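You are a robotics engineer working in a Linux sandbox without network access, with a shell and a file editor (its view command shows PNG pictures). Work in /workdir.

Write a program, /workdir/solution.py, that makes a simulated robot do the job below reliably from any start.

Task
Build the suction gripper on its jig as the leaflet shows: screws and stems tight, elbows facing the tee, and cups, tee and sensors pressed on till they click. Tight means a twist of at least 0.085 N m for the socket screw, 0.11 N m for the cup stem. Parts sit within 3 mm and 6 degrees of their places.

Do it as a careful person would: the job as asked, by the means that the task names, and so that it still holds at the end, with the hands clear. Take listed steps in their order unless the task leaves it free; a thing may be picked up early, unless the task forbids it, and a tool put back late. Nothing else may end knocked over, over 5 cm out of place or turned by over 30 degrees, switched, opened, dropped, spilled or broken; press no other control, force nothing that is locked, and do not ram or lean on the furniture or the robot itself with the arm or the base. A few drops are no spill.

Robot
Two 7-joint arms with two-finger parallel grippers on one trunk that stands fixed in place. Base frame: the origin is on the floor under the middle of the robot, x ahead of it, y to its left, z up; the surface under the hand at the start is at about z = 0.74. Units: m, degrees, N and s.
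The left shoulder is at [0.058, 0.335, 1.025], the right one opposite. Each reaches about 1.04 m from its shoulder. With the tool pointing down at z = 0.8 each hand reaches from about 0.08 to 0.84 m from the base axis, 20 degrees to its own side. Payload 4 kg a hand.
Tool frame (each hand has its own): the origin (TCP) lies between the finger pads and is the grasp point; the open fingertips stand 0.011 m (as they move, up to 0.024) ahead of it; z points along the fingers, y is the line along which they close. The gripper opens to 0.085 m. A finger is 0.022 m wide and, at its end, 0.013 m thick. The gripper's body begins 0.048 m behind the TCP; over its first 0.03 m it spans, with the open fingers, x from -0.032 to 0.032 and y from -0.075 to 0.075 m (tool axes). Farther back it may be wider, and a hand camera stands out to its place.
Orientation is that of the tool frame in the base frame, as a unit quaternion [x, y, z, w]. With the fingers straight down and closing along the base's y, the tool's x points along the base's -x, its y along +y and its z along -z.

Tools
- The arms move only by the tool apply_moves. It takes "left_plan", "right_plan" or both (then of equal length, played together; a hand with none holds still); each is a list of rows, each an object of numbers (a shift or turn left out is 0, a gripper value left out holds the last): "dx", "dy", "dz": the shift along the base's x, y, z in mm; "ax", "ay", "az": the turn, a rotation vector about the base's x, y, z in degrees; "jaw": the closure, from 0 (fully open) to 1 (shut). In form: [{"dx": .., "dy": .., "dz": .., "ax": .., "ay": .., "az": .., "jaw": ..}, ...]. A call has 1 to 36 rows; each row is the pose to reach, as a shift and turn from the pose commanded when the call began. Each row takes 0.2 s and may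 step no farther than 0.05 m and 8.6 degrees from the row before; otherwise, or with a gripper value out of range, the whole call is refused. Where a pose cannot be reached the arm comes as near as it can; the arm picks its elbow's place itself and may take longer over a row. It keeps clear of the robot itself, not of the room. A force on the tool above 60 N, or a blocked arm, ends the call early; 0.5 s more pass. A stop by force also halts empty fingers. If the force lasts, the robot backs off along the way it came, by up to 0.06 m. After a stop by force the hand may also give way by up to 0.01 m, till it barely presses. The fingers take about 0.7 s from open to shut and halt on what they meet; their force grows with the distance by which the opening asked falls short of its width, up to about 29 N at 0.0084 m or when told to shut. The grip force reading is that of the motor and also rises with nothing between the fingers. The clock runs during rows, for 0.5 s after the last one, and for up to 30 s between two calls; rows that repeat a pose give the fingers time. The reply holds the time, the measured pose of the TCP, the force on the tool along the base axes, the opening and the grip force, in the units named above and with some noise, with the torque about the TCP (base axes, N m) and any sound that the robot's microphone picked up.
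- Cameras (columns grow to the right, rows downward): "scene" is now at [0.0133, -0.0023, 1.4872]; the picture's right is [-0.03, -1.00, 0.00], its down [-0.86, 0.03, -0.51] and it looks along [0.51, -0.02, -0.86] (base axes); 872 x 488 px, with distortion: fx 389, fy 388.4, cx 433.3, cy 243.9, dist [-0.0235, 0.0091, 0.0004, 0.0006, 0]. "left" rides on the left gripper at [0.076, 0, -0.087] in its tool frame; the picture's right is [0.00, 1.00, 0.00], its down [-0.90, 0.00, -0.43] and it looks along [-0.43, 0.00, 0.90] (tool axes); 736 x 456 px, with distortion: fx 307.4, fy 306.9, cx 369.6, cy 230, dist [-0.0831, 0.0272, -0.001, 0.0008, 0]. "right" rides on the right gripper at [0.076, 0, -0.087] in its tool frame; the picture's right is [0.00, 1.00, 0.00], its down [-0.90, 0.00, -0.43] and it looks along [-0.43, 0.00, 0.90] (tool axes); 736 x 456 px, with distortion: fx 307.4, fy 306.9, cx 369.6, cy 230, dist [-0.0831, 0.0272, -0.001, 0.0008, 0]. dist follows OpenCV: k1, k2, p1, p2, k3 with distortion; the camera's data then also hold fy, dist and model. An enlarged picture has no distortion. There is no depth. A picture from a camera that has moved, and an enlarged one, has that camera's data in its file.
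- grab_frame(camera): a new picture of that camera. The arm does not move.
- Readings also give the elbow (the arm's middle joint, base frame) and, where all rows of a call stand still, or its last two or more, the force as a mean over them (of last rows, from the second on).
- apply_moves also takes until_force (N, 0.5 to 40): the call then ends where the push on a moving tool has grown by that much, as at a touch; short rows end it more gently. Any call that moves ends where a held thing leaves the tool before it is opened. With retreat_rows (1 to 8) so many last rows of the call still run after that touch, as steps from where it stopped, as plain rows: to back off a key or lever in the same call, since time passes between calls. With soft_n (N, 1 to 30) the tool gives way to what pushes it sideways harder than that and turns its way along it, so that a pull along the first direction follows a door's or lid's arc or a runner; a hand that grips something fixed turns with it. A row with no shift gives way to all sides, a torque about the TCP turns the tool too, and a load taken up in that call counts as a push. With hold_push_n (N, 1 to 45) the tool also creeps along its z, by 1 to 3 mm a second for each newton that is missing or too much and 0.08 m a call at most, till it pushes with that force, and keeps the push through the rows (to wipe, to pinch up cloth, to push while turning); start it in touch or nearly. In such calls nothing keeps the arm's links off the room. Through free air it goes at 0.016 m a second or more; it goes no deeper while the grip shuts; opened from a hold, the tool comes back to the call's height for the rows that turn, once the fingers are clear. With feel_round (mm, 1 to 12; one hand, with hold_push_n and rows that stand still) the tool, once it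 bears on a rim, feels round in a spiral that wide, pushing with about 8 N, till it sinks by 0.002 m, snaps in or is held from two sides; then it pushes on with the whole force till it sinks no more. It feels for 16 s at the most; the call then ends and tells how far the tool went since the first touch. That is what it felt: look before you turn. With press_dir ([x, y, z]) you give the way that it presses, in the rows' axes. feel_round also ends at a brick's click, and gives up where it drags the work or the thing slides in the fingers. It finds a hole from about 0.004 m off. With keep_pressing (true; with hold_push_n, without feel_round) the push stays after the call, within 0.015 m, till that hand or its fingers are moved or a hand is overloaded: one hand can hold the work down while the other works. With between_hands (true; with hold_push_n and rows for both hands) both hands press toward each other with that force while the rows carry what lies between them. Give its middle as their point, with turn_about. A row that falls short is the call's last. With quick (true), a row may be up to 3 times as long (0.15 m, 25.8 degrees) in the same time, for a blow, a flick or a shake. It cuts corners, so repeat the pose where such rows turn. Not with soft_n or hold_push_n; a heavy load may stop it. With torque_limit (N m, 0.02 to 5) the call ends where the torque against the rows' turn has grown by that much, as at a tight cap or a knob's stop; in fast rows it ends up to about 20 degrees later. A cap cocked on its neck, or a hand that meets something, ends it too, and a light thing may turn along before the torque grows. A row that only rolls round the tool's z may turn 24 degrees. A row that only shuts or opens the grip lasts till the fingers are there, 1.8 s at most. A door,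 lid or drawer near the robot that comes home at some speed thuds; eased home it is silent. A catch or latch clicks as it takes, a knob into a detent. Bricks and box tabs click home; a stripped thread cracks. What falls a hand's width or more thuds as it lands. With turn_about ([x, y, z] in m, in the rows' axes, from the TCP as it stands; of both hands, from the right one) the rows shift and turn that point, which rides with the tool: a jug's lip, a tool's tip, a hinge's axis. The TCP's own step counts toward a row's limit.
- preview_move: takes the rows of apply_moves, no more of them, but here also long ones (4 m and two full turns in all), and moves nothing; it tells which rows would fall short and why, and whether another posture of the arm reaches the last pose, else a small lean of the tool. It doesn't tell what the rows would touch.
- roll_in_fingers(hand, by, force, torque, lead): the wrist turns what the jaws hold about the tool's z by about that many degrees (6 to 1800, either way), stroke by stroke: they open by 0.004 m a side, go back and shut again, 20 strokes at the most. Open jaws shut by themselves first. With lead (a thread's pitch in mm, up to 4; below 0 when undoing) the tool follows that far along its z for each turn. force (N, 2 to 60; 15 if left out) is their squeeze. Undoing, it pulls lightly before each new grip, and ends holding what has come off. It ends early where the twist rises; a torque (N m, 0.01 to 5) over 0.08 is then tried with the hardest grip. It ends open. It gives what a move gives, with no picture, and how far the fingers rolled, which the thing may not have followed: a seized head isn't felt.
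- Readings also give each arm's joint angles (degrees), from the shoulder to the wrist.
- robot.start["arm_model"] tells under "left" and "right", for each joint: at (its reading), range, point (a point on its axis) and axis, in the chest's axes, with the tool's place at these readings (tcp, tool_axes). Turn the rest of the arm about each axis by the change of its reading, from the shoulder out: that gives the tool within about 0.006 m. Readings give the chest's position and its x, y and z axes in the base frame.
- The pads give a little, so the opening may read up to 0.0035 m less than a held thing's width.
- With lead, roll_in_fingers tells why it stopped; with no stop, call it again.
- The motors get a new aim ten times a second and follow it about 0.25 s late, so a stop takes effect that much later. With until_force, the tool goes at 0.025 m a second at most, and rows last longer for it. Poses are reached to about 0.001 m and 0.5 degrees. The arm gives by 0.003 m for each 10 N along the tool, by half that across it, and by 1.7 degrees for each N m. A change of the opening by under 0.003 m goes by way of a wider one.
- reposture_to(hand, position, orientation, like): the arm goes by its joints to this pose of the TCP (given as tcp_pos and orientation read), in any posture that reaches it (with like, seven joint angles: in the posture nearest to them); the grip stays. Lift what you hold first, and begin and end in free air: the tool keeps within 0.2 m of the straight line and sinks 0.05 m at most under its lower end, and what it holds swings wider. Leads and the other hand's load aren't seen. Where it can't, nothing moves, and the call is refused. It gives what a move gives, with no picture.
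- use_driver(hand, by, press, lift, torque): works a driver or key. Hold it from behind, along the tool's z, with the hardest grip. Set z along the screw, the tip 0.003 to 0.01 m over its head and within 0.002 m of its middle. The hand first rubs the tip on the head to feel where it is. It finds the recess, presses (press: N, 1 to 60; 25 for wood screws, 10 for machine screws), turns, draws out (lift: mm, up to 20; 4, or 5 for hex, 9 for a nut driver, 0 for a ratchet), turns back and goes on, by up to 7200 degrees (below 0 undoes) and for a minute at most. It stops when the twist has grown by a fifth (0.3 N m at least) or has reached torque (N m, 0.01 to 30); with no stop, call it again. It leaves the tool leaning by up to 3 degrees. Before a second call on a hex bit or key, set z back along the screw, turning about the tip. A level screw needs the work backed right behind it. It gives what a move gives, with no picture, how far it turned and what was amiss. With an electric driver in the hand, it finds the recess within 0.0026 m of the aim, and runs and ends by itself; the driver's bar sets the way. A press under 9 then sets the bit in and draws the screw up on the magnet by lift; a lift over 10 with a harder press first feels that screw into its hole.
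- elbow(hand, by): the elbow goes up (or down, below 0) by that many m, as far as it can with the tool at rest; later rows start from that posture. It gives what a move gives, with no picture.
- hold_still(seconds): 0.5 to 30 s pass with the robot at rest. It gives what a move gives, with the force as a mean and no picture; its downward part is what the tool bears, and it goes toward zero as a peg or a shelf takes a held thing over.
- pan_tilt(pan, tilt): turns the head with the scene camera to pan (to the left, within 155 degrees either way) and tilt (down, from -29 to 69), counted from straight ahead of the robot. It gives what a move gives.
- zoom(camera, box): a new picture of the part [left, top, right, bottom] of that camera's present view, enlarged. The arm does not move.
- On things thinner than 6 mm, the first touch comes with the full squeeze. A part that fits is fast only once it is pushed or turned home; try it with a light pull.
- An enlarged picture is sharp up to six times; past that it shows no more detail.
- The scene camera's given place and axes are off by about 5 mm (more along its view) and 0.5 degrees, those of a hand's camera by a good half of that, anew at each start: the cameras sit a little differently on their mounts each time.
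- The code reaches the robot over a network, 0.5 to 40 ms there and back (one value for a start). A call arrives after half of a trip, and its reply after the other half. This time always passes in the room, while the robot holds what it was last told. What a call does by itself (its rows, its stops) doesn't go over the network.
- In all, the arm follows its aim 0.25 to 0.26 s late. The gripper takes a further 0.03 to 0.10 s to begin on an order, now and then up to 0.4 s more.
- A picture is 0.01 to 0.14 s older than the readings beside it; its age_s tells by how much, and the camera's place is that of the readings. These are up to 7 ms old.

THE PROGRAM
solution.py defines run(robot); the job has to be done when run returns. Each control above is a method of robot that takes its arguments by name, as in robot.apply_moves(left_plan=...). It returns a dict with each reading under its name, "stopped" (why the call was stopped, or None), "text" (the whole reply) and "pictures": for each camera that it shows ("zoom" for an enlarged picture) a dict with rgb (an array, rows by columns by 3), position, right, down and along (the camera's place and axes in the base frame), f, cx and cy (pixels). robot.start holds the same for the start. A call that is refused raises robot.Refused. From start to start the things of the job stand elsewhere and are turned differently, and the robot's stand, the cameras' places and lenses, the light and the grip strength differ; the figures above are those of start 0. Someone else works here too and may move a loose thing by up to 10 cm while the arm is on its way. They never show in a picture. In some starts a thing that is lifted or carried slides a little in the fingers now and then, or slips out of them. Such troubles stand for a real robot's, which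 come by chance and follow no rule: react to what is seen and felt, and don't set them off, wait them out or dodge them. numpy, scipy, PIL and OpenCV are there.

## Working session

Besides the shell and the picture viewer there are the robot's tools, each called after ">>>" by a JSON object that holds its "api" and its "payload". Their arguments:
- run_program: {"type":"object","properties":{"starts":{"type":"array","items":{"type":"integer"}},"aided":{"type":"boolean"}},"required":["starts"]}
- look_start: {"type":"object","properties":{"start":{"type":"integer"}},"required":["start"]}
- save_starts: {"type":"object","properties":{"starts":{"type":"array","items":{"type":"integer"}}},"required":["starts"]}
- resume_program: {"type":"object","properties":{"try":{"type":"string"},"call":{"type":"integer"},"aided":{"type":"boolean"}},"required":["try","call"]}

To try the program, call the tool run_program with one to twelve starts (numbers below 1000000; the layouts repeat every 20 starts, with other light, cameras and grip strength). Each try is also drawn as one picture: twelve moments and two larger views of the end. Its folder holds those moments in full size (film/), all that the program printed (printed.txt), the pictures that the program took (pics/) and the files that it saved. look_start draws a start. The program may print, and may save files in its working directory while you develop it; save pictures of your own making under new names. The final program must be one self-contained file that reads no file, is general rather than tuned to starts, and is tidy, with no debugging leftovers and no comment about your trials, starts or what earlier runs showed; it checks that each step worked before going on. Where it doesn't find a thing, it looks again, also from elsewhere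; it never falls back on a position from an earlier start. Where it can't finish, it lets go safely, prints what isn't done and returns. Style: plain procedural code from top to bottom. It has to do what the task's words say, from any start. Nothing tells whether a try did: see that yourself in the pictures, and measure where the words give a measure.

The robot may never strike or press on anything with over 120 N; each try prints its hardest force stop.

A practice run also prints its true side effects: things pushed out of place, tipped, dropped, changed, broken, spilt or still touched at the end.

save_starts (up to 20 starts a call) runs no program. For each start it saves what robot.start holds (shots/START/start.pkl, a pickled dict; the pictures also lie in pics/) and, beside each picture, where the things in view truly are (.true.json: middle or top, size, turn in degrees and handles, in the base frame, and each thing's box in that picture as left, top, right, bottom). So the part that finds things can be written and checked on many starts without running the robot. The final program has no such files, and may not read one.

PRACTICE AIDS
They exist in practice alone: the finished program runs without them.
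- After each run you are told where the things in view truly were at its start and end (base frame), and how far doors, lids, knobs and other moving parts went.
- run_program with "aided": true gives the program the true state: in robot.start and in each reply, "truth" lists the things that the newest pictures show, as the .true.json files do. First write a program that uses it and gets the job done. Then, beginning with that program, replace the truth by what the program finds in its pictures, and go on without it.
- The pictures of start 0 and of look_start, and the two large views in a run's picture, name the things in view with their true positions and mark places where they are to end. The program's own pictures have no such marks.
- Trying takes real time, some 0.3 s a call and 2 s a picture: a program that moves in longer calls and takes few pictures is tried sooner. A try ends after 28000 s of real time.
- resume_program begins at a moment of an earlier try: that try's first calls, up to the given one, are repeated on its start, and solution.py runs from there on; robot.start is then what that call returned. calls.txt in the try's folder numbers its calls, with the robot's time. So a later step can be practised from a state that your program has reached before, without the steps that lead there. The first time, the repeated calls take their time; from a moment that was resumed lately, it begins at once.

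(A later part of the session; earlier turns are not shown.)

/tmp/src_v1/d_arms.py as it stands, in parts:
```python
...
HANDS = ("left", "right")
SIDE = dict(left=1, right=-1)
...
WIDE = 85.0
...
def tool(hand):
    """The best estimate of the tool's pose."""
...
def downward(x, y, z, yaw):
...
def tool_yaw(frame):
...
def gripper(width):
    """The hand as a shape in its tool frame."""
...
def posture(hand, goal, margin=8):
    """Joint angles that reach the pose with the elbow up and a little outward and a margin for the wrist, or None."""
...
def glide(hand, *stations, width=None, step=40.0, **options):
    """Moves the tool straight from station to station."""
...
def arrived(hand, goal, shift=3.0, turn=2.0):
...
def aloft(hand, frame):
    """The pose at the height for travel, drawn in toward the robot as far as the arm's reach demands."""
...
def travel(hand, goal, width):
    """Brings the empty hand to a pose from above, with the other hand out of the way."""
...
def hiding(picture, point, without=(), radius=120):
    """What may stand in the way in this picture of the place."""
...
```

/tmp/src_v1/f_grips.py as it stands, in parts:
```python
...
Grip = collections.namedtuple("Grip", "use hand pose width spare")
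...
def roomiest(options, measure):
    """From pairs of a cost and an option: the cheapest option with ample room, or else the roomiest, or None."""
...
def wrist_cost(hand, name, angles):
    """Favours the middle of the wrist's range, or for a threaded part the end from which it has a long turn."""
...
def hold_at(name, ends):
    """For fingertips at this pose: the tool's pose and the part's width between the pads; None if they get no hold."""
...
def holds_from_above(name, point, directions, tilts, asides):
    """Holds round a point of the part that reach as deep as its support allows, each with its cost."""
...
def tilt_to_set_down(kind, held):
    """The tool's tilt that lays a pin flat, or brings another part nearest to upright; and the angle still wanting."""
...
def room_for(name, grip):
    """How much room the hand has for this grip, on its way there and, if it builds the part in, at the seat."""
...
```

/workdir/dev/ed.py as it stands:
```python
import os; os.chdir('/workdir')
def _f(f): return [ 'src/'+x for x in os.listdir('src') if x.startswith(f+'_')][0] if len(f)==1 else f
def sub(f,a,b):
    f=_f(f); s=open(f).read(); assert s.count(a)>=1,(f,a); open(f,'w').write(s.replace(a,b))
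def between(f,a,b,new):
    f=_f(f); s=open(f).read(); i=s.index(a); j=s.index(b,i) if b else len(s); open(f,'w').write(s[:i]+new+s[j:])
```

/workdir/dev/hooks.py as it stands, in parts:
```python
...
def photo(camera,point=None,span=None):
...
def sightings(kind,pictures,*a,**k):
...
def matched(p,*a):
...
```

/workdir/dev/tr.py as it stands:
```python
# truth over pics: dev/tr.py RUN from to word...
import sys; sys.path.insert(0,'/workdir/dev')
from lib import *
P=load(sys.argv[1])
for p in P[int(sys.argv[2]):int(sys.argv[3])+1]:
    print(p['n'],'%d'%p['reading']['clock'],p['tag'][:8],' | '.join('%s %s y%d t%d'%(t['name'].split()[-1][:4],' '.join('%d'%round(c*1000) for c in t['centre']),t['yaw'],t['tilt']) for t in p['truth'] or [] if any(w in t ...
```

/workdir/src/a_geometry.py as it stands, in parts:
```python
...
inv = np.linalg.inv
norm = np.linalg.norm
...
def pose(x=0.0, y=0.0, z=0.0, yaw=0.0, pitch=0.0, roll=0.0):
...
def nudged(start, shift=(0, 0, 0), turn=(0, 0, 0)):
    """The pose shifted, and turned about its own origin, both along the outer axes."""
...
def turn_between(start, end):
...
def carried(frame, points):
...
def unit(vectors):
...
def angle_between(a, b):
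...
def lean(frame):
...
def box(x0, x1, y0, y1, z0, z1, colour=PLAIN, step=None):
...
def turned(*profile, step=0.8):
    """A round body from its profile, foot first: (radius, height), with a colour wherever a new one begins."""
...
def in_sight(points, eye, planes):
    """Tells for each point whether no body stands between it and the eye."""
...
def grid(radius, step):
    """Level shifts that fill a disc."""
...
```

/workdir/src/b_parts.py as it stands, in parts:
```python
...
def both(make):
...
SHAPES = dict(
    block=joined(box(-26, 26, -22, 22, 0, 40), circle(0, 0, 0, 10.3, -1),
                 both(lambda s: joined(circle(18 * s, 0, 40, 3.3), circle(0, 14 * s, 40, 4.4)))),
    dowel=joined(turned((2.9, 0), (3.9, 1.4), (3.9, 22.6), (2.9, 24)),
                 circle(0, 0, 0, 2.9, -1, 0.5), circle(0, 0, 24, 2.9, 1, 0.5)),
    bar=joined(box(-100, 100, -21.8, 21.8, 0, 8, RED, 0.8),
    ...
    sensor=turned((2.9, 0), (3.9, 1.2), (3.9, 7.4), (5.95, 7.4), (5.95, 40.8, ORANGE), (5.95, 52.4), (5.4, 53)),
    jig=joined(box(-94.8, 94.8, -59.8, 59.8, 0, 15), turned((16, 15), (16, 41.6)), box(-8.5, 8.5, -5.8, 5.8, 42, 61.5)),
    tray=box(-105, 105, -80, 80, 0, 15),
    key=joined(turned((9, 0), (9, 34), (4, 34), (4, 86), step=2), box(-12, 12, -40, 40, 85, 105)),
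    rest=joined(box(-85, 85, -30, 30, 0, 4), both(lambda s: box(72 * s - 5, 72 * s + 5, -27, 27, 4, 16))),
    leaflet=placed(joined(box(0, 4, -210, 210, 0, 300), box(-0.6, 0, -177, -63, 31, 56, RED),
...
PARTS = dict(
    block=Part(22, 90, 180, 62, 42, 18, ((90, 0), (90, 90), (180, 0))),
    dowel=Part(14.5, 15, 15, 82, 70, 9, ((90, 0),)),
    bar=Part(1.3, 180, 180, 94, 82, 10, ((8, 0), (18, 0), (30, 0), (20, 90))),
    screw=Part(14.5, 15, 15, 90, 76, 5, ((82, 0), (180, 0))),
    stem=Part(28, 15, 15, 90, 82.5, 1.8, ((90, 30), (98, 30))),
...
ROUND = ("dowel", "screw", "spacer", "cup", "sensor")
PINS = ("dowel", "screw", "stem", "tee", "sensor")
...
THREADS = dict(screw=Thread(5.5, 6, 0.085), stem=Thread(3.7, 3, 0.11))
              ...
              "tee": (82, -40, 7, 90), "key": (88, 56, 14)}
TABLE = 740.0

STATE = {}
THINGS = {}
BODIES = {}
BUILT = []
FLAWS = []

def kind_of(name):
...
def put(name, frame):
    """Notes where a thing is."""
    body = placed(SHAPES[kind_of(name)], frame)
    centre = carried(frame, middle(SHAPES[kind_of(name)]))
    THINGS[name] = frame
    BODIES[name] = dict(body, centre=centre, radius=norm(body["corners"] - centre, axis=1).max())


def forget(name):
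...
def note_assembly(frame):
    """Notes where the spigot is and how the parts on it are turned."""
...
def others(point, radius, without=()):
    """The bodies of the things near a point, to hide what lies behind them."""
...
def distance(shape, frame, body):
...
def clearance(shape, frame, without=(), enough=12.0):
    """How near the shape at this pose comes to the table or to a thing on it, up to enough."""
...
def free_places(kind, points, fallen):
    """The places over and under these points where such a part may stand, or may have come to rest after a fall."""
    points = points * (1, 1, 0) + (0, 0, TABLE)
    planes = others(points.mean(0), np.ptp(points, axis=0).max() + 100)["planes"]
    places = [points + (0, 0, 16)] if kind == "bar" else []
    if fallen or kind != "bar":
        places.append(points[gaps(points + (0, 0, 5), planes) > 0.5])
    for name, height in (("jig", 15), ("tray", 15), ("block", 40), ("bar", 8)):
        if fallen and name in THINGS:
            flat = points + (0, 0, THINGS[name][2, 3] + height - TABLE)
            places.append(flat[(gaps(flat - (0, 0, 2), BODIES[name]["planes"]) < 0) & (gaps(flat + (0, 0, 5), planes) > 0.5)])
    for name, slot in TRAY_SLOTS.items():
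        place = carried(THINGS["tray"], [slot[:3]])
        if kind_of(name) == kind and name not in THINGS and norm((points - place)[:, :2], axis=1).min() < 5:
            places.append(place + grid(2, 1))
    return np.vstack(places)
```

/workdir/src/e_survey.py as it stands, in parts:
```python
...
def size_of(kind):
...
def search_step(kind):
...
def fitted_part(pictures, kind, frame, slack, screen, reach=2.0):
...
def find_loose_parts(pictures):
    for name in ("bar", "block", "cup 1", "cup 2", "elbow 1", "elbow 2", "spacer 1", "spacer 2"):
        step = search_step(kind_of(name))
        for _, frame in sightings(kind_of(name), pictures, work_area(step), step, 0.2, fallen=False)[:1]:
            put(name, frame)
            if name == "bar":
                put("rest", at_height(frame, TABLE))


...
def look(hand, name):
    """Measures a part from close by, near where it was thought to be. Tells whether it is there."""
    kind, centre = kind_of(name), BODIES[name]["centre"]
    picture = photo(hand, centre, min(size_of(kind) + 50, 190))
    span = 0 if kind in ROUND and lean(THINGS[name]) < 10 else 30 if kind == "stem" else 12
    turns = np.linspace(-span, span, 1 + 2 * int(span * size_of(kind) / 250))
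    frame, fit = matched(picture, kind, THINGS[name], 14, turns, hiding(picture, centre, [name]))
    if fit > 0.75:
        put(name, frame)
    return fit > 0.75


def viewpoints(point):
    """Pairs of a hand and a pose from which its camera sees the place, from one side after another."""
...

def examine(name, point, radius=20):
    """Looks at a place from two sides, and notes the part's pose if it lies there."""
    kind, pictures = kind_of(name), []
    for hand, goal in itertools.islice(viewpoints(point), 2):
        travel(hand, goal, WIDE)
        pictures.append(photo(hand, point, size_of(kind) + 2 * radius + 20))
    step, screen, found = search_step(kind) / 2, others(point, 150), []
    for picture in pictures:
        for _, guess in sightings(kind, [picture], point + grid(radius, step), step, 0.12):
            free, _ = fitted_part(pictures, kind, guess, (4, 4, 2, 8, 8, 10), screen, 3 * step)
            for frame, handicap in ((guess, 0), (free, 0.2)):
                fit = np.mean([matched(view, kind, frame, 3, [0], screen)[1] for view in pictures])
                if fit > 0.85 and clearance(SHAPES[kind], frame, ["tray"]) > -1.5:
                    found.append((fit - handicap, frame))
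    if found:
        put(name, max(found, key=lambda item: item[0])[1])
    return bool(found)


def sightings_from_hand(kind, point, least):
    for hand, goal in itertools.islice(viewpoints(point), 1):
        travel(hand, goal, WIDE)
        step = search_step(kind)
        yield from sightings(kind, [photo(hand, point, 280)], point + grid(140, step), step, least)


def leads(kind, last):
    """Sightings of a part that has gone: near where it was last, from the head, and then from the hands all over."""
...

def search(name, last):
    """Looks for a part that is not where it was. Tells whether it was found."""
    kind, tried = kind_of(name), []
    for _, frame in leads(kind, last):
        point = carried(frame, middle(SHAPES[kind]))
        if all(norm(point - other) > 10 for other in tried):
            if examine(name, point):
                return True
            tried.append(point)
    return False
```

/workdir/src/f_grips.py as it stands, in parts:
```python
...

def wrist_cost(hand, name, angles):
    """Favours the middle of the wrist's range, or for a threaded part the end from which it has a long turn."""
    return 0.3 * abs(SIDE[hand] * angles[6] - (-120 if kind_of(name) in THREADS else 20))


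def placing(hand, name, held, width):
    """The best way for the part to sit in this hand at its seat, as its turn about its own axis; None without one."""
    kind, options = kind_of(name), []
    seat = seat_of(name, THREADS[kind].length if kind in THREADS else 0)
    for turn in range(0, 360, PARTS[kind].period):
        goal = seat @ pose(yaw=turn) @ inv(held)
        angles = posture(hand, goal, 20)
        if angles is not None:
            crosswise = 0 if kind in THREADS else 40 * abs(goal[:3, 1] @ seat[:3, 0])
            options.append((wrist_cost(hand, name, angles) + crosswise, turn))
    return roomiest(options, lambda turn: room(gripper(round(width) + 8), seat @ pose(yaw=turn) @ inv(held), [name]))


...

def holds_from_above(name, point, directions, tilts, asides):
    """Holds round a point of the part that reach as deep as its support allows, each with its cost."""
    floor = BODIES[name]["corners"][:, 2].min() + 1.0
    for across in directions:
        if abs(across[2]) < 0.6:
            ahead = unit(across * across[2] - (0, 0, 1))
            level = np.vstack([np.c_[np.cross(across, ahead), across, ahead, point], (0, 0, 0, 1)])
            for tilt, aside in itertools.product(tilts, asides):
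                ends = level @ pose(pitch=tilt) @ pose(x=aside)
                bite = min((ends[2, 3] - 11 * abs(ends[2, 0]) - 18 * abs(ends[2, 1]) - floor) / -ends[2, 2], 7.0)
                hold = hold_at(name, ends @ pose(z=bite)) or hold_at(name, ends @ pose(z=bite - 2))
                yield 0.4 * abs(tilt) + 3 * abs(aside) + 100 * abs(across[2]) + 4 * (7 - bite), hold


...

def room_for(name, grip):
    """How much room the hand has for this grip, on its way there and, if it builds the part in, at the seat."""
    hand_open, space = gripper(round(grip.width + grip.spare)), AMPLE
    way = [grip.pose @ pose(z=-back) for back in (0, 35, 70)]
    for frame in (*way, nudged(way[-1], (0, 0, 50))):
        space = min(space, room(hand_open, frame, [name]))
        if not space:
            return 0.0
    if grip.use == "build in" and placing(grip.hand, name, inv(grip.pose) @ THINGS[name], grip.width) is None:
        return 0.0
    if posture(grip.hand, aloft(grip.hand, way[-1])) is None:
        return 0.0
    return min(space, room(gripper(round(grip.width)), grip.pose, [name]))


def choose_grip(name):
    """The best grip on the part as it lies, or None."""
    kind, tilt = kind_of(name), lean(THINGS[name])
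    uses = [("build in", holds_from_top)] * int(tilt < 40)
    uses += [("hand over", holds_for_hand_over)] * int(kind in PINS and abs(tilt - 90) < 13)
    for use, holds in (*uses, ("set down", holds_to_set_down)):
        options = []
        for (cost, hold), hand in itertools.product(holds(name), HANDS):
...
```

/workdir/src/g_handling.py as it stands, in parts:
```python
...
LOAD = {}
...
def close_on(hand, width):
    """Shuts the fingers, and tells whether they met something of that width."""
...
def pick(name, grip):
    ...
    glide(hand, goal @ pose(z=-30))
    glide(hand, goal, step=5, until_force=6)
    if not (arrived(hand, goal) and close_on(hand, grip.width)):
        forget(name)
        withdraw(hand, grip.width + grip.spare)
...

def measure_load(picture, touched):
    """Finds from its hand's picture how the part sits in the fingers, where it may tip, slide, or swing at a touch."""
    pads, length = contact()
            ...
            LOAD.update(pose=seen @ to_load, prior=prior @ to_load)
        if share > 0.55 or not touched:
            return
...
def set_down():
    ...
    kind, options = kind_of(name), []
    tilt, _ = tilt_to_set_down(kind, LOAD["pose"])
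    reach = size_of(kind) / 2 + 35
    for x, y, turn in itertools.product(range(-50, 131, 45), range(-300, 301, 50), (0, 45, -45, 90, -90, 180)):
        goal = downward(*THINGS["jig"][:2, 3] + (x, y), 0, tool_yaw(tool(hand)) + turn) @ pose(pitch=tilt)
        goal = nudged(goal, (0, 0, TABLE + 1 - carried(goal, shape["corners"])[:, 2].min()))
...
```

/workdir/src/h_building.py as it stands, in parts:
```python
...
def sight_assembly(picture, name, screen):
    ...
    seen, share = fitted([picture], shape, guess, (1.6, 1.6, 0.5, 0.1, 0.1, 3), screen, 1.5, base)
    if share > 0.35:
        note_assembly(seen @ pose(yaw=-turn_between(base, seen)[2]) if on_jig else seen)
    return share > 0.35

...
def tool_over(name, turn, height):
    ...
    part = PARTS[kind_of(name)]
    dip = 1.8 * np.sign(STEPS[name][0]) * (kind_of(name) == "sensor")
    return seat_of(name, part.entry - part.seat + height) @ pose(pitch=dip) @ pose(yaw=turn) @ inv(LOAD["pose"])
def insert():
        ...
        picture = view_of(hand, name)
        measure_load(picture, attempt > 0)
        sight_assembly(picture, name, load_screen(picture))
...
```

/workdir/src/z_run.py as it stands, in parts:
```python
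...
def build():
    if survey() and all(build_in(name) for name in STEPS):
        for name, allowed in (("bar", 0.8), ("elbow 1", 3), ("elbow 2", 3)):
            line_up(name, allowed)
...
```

```bash
cd /workdir && python3 dev/tr.py 022_start8 88 99 sensor bar | cut -c1-170; python3 dev/tr.py 022_start4 72 80 sensor | cut -c1-150; dev/sl.sh 022_start8 1290 1360 'fit |sight_assembly' | cut -c1-170
```

```text
88 1301 view_of bar 360 -49 826 y-91 t0 | sens 390 252 773 y-64 t0 | sens 358 -136 866 y-31 t2
89 1322 look bar 360 -49 826 y-90 t0 | sens 390 252 773 y-64 t0 | sens 359 -136 849 y-29 t1
90 1331 view_of bar 360 -49 826 y-90 t0 | sens 361 36 864 y14 t2 | sens 359 -136 849 y-29 t1
91 1337 view_of bar 360 -49 826 y-91 t0 | sens 361 37 865 y16 t1 | sens 358 -137 849 y-30 t0
92 1353 view_of bar 360 -49 826 y-91 t0 | sens 362 36 850 y16 t4 | sens 358 -137 849 y-30 t0
93 1356 view_of bar 360 -49 826 y-91 t0 | sens 362 36 850 y16 t4 | sens 358 -137 849 y-30 t0
94 1409 view_of bar 360 -49 826 y-91 t0 | sens 362 36 850 y16 t4 | sens 358 -137 849 y-30 t0
95 1413 view_of bar 360 -49 826 y-91 t0 | sens 362 36 850 y16 t4 | sens 358 -137 849 y-30 t0
72 1212 view_of sens 492 351 773 y-93 t0 | sens 410 -36 867 y0 t2
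73 1234 look sens 492 351 773 y-93 t0 | sens 410 -37 850 y1 t0
74 1244 view_of sens 409 134 865 y-164 t2 | sens 410 -37 850 y1 t0
75 1261 view_of sens 410 136 850 y-166 t3 | sens 411 -37 850 y1 t0
76 1265 view_of sens 410 136 850 y-166 t3 | sens 411 -37 850 y1 t0
77 1286 view_of sens 410 136 850 y-166 t3 | sens 411 -37 850 y1 t0
78 1307 view_of sens 410 136 850 y-166 t3 | sens 411 -37 850 y1 t0
79 1311 view_of sens 410 136 850 y-166 t3 | sens 411 -37 850 y1 t0
1290.2 < look left sensor 1 = True (414.5 203.7 747.0 y26.0) TRUE [-1.5, 0.3, -0.5] y-64.0 t0
1294.3 < pick sensor 1 [build in left 11.90 14] = True
1295.6 > insert #657
1301.4 < carry (358.2 -138.2 897.0 y-76.1 l178.2) = True
1301.4 < measure_load pic88 False = None (-0.6 0.0 58.0 y-135.1 l179.8) prior (-0.3 0.0 58.1 y-135.0) TRUE [0.2, -0.1, 0.5] y-31.0 t2
1305.3 ! #661 left (358.4 -139.6 883.9 y-75.8 l178.0) F [-0.3, 0.3, 1.7] op 12.10 force
1305.3 < push_down 13 5 = None foot (358.3 -137.1 825.9 y59.3 l1.8)
1306.8 < push_down 5.94 8 = None foot (359.0 -137.2 822.6 y59.3 l1.7)
1308.3 ! #663 left (359.4 -139.8 881.2 y-75.8 l178.3) F [0.1, 0.2, 7.8] op 12.10 {'hold_push_n': 8.0}
1309.8 ! #664 left (359.1 -138.9 877.9 y-75.8 l178.3) F [-1.4, 0.4, 9.4] op 12.10 heard: snap {'hold_push_n': 12.0}
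1309.8 < press_till_click left = True
1309.8 < insert = True
1312.5 < build_in = True
1312.5 > build_in #666 sensor 2
1312.5 < choose_grip sensor 2 = [build in left (389.9 250.8 805.4 y-154.2) 11.90 14]
1322.6 < look left sensor 2 = True (390.9 253.5 747.0 y26.4) TRUE [-0.9, -1.5, -0.5] y-64.0 t0
1326.7 < pick sensor 2 [build in left 11.90 14] = True
1328.0 > insert #675
1331.8 < carry (361.5 39.2 897.9 y-75.7 l178.2) = True
1331.8 < measure_load pic90 False = None (-0.4 -0.2 58.9 y179.9 l179.9) prior (-0.1 0.0 59.0 y180.0) TRUE [-0.3, -2.2, -1.2] y14.0 t2
1334.9 ! #679 left (360.2 40.1 887.9 y-75.4 l178.1) F [0.3, -0.4, 1.8] op 12.70 force
1334.9 < push_down 13 5 = None foot (360.1 38.6 829.0 y104.6 l1.9)
1337.1 < measure_load pic91 True = None (-0.2 -0.1 59.0 y-179.9 l179.9) prior (-0.1 0.0 59.0 y180.0) TRUE [0.2, -1.4, -0.7] y16.0 t1
1340.4 ! #684 left (361.2 39.4 886.6 y-75.4 l178.0) F [-0.6, 0.7, 0.9] op 12.70 force
1340.4 < push_down 13 5 = None foot (361.1 37.6 827.6 y104.6 l2.0)
1341.9 ! #685 left (361.4 39.7 884.8 y-75.4 l178.3) F [-2.0, 2.3, 7.1] op 12.70 {'hold_push_n': 8.0}
1343.4 ! #686 left (361.6 40.1 879.3 y-75.5 l178.2) F [-1.1, 2.8, 9.6] op 12.70 heard: snap {'hold_push_n': 12.0}
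1343.4 < press_till_click left = True
1343.4 < insert = True
1346.1 < build_in = True
1353.0 < seen_on_assembly pic92 bar = (360.5 -49.2 821.5 y89.0) seat (360.8 -49.4 822.0 y89.3) TRUE [-0.8, 0.4, 0.0] y-91.0 t0
1353.0 < askew bar = -0.71
1356.4 < seen_on_assembly pic93 elbow 1 = (359.8 -104.4 842.6 y93.9 l0.1) seat (359.7 -104.2 842.5 y88.5) TRUE [-1.9, -0.6, 0.0] y93.0 t0
1356.4 < askew elbow 1 = 5.39
```

```bash
cd /workdir && cp -r src /tmp/src_022 && cat > /tmp/e.py <<'E'
exec(open('/workdir/dev/ed.py').read())
# models
sub('b','''box(-94.8, 94.8, -59.8, 59.8, 0, 15), turned((16, 15), (16, 41.6))''','''box(-94.8, 94.8, -59.8, 59.8, 0, 15.6), turned((16, 15.6), (16, 41.6))''')
sub('b','tray=box(-105, 105, -80, 80, 0, 15)','tray=box(-105, 105, -80, 80, 0, 14)')
sub('b','box(-85, 85, -30, 30, 0, 4), both(lambda s: box(72 * s - 5, 72 * s + 5, -27, 27, 4, 16))','box(-80, 80, -25, 25, 0, 4), both(lambda s: box(70 * s - 4, 70 * s + 4, -25, 25, 4, 16))')
sub('b','(("jig", 15), ("tray", 15), ("block", 40), ("bar", 8))','(("jig", 16), ("tray", 14), ("rest", 4), ("block", 40), ("bar", 8))')
sub('b','((8, 0), (18, 0), (30, 0), (20, 90))','((8, 0), (18, 0), (30, 0), (20, 90), (42, 90), (66, 90), (90, 90))')
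sub('b','BODIES = {}\n','BODIES = {}\nLAST_SEEN = {}\n')
sub('b','''    THINGS[name] = frame
''','''    THINGS[name], LAST_SEEN[name] = frame, centre
''')
sub('b','TABLE = 740.0\n','LOOSE = ("bar", "block", "cup 1", "cup 2", "elbow 1", "elbow 2", "spacer 1", "spacer 2")\nTABLE = 740.0\n')
sub('e','for name in ("bar", "block", "cup 1", "cup 2", "elbow 1", "elbow 2", "spacer 1", "spacer 2"):','for name in LOOSE:')
# examine
between('e','def examine','def sightings_from_hand','''def examine(name, point, radius=20):
    """Looks at a place from two sides, and notes the part's pose if it lies there.

    A loose part that was thought to be in the same place must have been pushed off, and is forgotten.
    """
    kind, pictures, found = kind_of(name), [], []
    for hand, goal in itertools.islice(viewpoints(point), 2):
        travel(hand, goal, WIDE)
        pictures.append(photo(hand, point, size_of(kind) + 2 * radius + 20))
    step, screen = search_step(kind) / 2, others(point, 150)
    lighter = [other for other in LOOSE if other in THINGS and other not in BUILT and size_of(kind) > 75]
    for picture in pictures:
        for _, guess in sightings(kind, [picture], point + grid(radius, step), step, 0.12):
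            free, _ = fitted_part(pictures, kind, guess, (4, 4, 2, 8, 8, 10), screen, 3 * step)
            for frame, handicap in ((guess, 0), (free, 0.15)):
                fit = np.mean([matched(view, kind, frame, 3, [0], screen)[1] for view in pictures])
                if fit > 0.85 and clearance(SHAPES[kind], frame, ["tray", *lighter]) > -2.5:
                    found.append((fit - handicap, frame))
    if found:
        put(name, max(found, key=lambda item: item[0])[1])
        for other in lighter:
            if distance(SHAPES[kind], THINGS[name], BODIES[other]) < -2:
                forget(other)
    return bool(found)


''')
between('e','def search(name, last)','    for _, frame in leads','''def search(name):
    """Looks for a part that is not where it was. Tells whether it was found."""
    kind, tried = kind_of(name), []
''')
sub('e','for _, frame in leads(kind, last):','for _, frame in leads(kind, LAST_SEEN.get(name, THINGS["jig"][:3, 3])):')
sub('e','''    picture = photo(hand, centre, min(size_of(kind) + 50, 190))
''','''    picture = photo(hand, centre, min(size_of(kind) + 50, 190))
    screen = hiding(picture, centre, [name])
    if in_sight(BODIES[name]["corners"], picture["camera"][:3, 3], screen["planes"]).mean() < 0.25:
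        return True
''')
sub('e','14, turns, hiding(picture, centre, [name]))','14, turns, screen)')
sub('e','''Tells whether it is there."""
    kind, centre''','''Tells whether it is there, unless hidden."""
    kind, centre''')

# grips
between('f','def wrist_cost','def placing','''def wrist_cost(hand, angles, threading):
    """Favours the middle of the wrist's range, or for starting a thread the end from which it has a long turn."""
    return 0.3 * abs(SIDE[hand] * angles[6] - (-120 if threading else 20))


''')
sub('f','wrist_cost(hand, name, angles) + crosswise','wrist_cost(hand, angles, kind in THREADS) + crosswise')
between('f','def holds_from_above','def room_for','''def holds_from_above(name, point, directions, tilts, asides, shortfalls):
    """Holds round a point of the part that reach as deep as its support allows, or less, each with its cost."""
    floor = BODIES[name]["corners"][:, 2].min() + 1.0
    for across in directions:
        ahead = unit(across * across[2] - (0, 0, 1))
        level = np.vstack([np.c_[np.cross(across, ahead), across, ahead, point], (0, 0, 0, 1)])
        for tilt, aside, short in itertools.product(tilts, asides, shortfalls):
            ends = level @ pose(pitch=tilt) @ pose(x=aside)
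            bite = min((ends[2, 3] - 11 * abs(ends[2, 0]) - 18 * abs(ends[2, 1]) - floor) / -ends[2, 2], 7.0) - short
            cost = 0.4 * abs(tilt) + 3 * min(abs(aside), 12) + 100 * abs(across[2]) + 4 * (7 - bite)
            yield cost, hold_at(name, ends @ pose(z=bite))


def closing_directions(name):
    """The directions across the part, as far as they are nearly level, and the same made level."""
    step = 30 if kind_of(name) in ROUND else 90
    found = {}
    for across in (*((THINGS[name] @ pose(yaw=closing))[:3, 1] for closing in range(0, 360, step)),
                   THINGS[name][:3, 2], -THINGS[name][:3, 2]):
        for direction in (unit(across * (1, 1, 0)), across)[:int(abs(across[2]) < 0.8) + int(abs(across[2]) < 0.45)]:
            if all(angle_between(direction, other) > 9 for other in found.values()):
                found[len(found)] = direction
    return list(found.values())


def holds_for_hand_over(name):
    """Holds across the foot of a lying pin, which leave its top free for the other hand."""
    point = carried(THINGS[name], (0, 0, PARTS[kind_of(name)].grip - 15))
    across = unit(np.cross(THINGS[name][:3, 2], (0, 0, 1)))
    return holds_from_above(name, point, (across, -across), [0], [0], [0])


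LAYING = np.array([pose(pitch=180 + pitch) @ pose(roll=roll) for pitch in range(-50, 51, 5) for roll in (0, -25, 25)])


def laying(kind, held, width):
    """How to lean the tool so that a pin is put down flat, or another part upright; and a cost for what is wanting."""
    ups = LAYING[:, 2, :3].T
    wanting = abs(np.degrees(np.arccos(np.clip(held[:3, 2] @ ups, -1, 1))) - 90 * (kind in PINS))
    fall = (carried(held, SHAPES[kind]["corners"]) @ ups).min(0) - (gripper(round(width))["corners"] @ ups).min(0)
    costs = 2 * np.maximum(wanting, 15) + 0.1 * wanting + 5 * np.maximum(fall, 0) + 10 * (1 + ups[2]) + 30 * abs(ups[1])
    return LAYING[costs.argmin()], costs.min()


def holds_to_set_down(name):
    kind = kind_of(name)
    asides = (0, -45, 45, -85, 85) if kind == "bar" else (0, -4, 4, -8, 8)
    for cost, hold in holds_from_above(name, BODIES[name]["centre"], closing_directions(name), range(-60, 61, 15),
                                       asides, (0, 2, 4)):
        if hold:
            endwise = 50 * abs(hold[0][:3, 1] @ THINGS[name][:3, 2])
            yield cost + endwise + laying(kind, inv(hold[0]) @ THINGS[name], hold[1])[1], hold


''')
sub('f','''    if posture(grip.hand, aloft(grip.hand, way[-1])) is None:
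''','''    if posture(grip.hand, way[-1]) is None or posture(grip.hand, aloft(grip.hand, way[-1])) is None:
''')
between('f','def choose_grip',None,'''def failed_twice(frame, tried):
    return sum(norm((grip.pose - frame)[:3, 3]) < 25 and norm(turn_between(grip.pose, frame)) < 20 for grip in tried) > 1


def choose_grip(name, tried):
    """The best grip on the part as it lies, or None. Grips like two of those tried before are left out."""
    kind, tilt = kind_of(name), lean(THINGS[name])
    uses = [("build in", holds_from_top)] * int(tilt < 40)
    uses += [("hand over", holds_for_hand_over)] * int(kind in PINS and abs(tilt - 90) < 13)
    for use, holds in (*uses, ("set down", holds_to_set_down)):
        options = []
        for (cost, hold), hand in itertools.product(holds(name), HANDS):
            angles = posture(hand, hold[0], 15) if hold and not failed_twice(hold[0], tried) else None
            if angles is not None:
                cost += wrist_cost(hand, angles, use == "build in" and kind in THREADS)
                cost += 0.5 * max(SIDE[hand] * (THINGS["jig"][1, 3] - 40 - hold[0][1, 3]), 0)
                options += [(cost + extra, Grip(use, hand, *hold, spare)) for spare, extra in ((14, 0), (7, 60))]
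        grip = roomiest(options, lambda grip: room_for(name, grip))
        if grip:
            return grip
    return None
''')
# handling
sub('g','''    glide(hand, goal, step=5, until_force=6)
    if not (arrived(hand, goal) and close_on(hand, grip.width)):
        forget(name)''','''    goal = goal if grip.use == "build in" else nudged(goal, (0, 0, -1))
    glide(hand, goal, step=5, until_force=6)
    if not (arrived(hand, goal) and close_on(hand, grip.width)):
        forget(name)''')
sub('g','def measure_load(picture, touched):','def measure_load(picture):')
sub('g','where it may tip, slide, or swing at a touch.','where it may have tipped, slid or swung.')
sub('g','if share > 0.55 or not touched:','if share > 0.55:')
sub('h','measure_load(picture, attempt > 0)','measure_load(picture)')
sub('g','''    tilt, _ = tilt_to_set_down(kind, LOAD["pose"])
''','''    leaning, _ = laying(kind, LOAD["pose"], LOAD["width"])
''')
sub('g','''downward(*THINGS["jig"][:2, 3] + (x, y), 0, tool_yaw(tool(hand)) + turn) @ pose(pitch=tilt)''','''pose(*THINGS["jig"][:2, 3] + (x, y), 0, tool_yaw(tool(hand)) + turn) @ leaning''')
sub('h','dip = 1.8 *','dip = 2.5 *')
sub('z','(("bar", 0.8), ("elbow 1", 3), ("elbow 2", 3))','(("elbow 1", 3), ("elbow 2", 3), ("bar", 0.7))')
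sub('h','''    if share > 0.35:
        note_assembly(seen @ pose(yaw=-turn_between(base, seen)[2]) if on_jig else seen)
''','''    if share > 0.35 and on_jig:
        put("jig", seen @ inv(base) @ THINGS["jig"])
        note_assembly(seen @ pose(yaw=-turn_between(base, seen)[2]))
    elif share > 0.35:
        note_assembly(seen)
''')
E
python3 /tmp/e.py; cat dev/t1.py
```

```text
exec(open('/workdir/dev/lib.py').read())
import os
def layout(n):
    THINGS.clear();BODIES.clear();BUILT.clear()
    T=json.load(open('shots/%d/pics/000_scene.true.json'%n)); T=T if isinstance(T,list) else T['things']
    if n<12:
        f='/tmp/lay%d.pkl'%n
        if not os.path.exists(f):
            P=load('017_start%d'%n); wide,near=P[4],P[5]
            find_fixture("jig", near, (450, 0), range(60, 121, 5), 260, 6)
            find_fixture("tray", near, THINGS["jig"][:2, 3] + (40, 230), range(-44, 45, 4), 150, 6)
            find_fixture("leaflet", wide, THINGS["jig"][:2, 3] + (270, 0), range(-30, 31, 3), 220, 8)
            pickle.dump(dict(THINGS),open(f,'wb'))
        for k,v in pickle.load(open(f,'rb')).items(): put(k,v)
    STATE["views"] = [THINGS["jig"][:3, 3] + (55, y, 0) for y in (-270, 0, 270)]
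    note_assembly(THINGS['jig']); put("neighbour", pose(*THINGS["jig"][:3, 3]))
    for name, slot in TRAY_SLOTS.items(): put(name, THINGS["tray"] @ pose(*slot))
    for name in STEPS:
        if name in TRAY_SLOTS: continue
        c=[x for x in T if x['name'].endswith(kind_of(name))]; i=int(name[-1])-1 if name[-1].isdigit() else 0
        if i>=len(c): continue
        x=c[i]; put(name,resting(kind_of(name),(x['centre'][0]*1000,x['centre'][1]*1000,x['foot_top_z'][0]*1000),x['yaw']))
    if 'bar' in THINGS: put('rest',at_height(THINGS['bar'],TABLE))
if __name__=='__main__' and len(sys.argv)>1:
  for n in map(int,sys.argv[1:]):
    layout(n); out=[]
    for name in STEPS:
        if name in THINGS:
            g=choose_grip(name)
            if g is None: out.append('%s NONE %s'%(name,desc(THINGS[name])))
            elif g.use!='build in' or room_for(name,g)<4 or g.spare<14: out.append('%s:%s %s w%.1f s%d r%.1f %s'%(name,g.use[0],g.hand[0],g.width,g.spare,room_for(name,g),desc(THINGS[name])))
        BUILT.append(name); put(name,seat_of(name))
    print(n,desc(THINGS['jig']),' | '.join(out))
```

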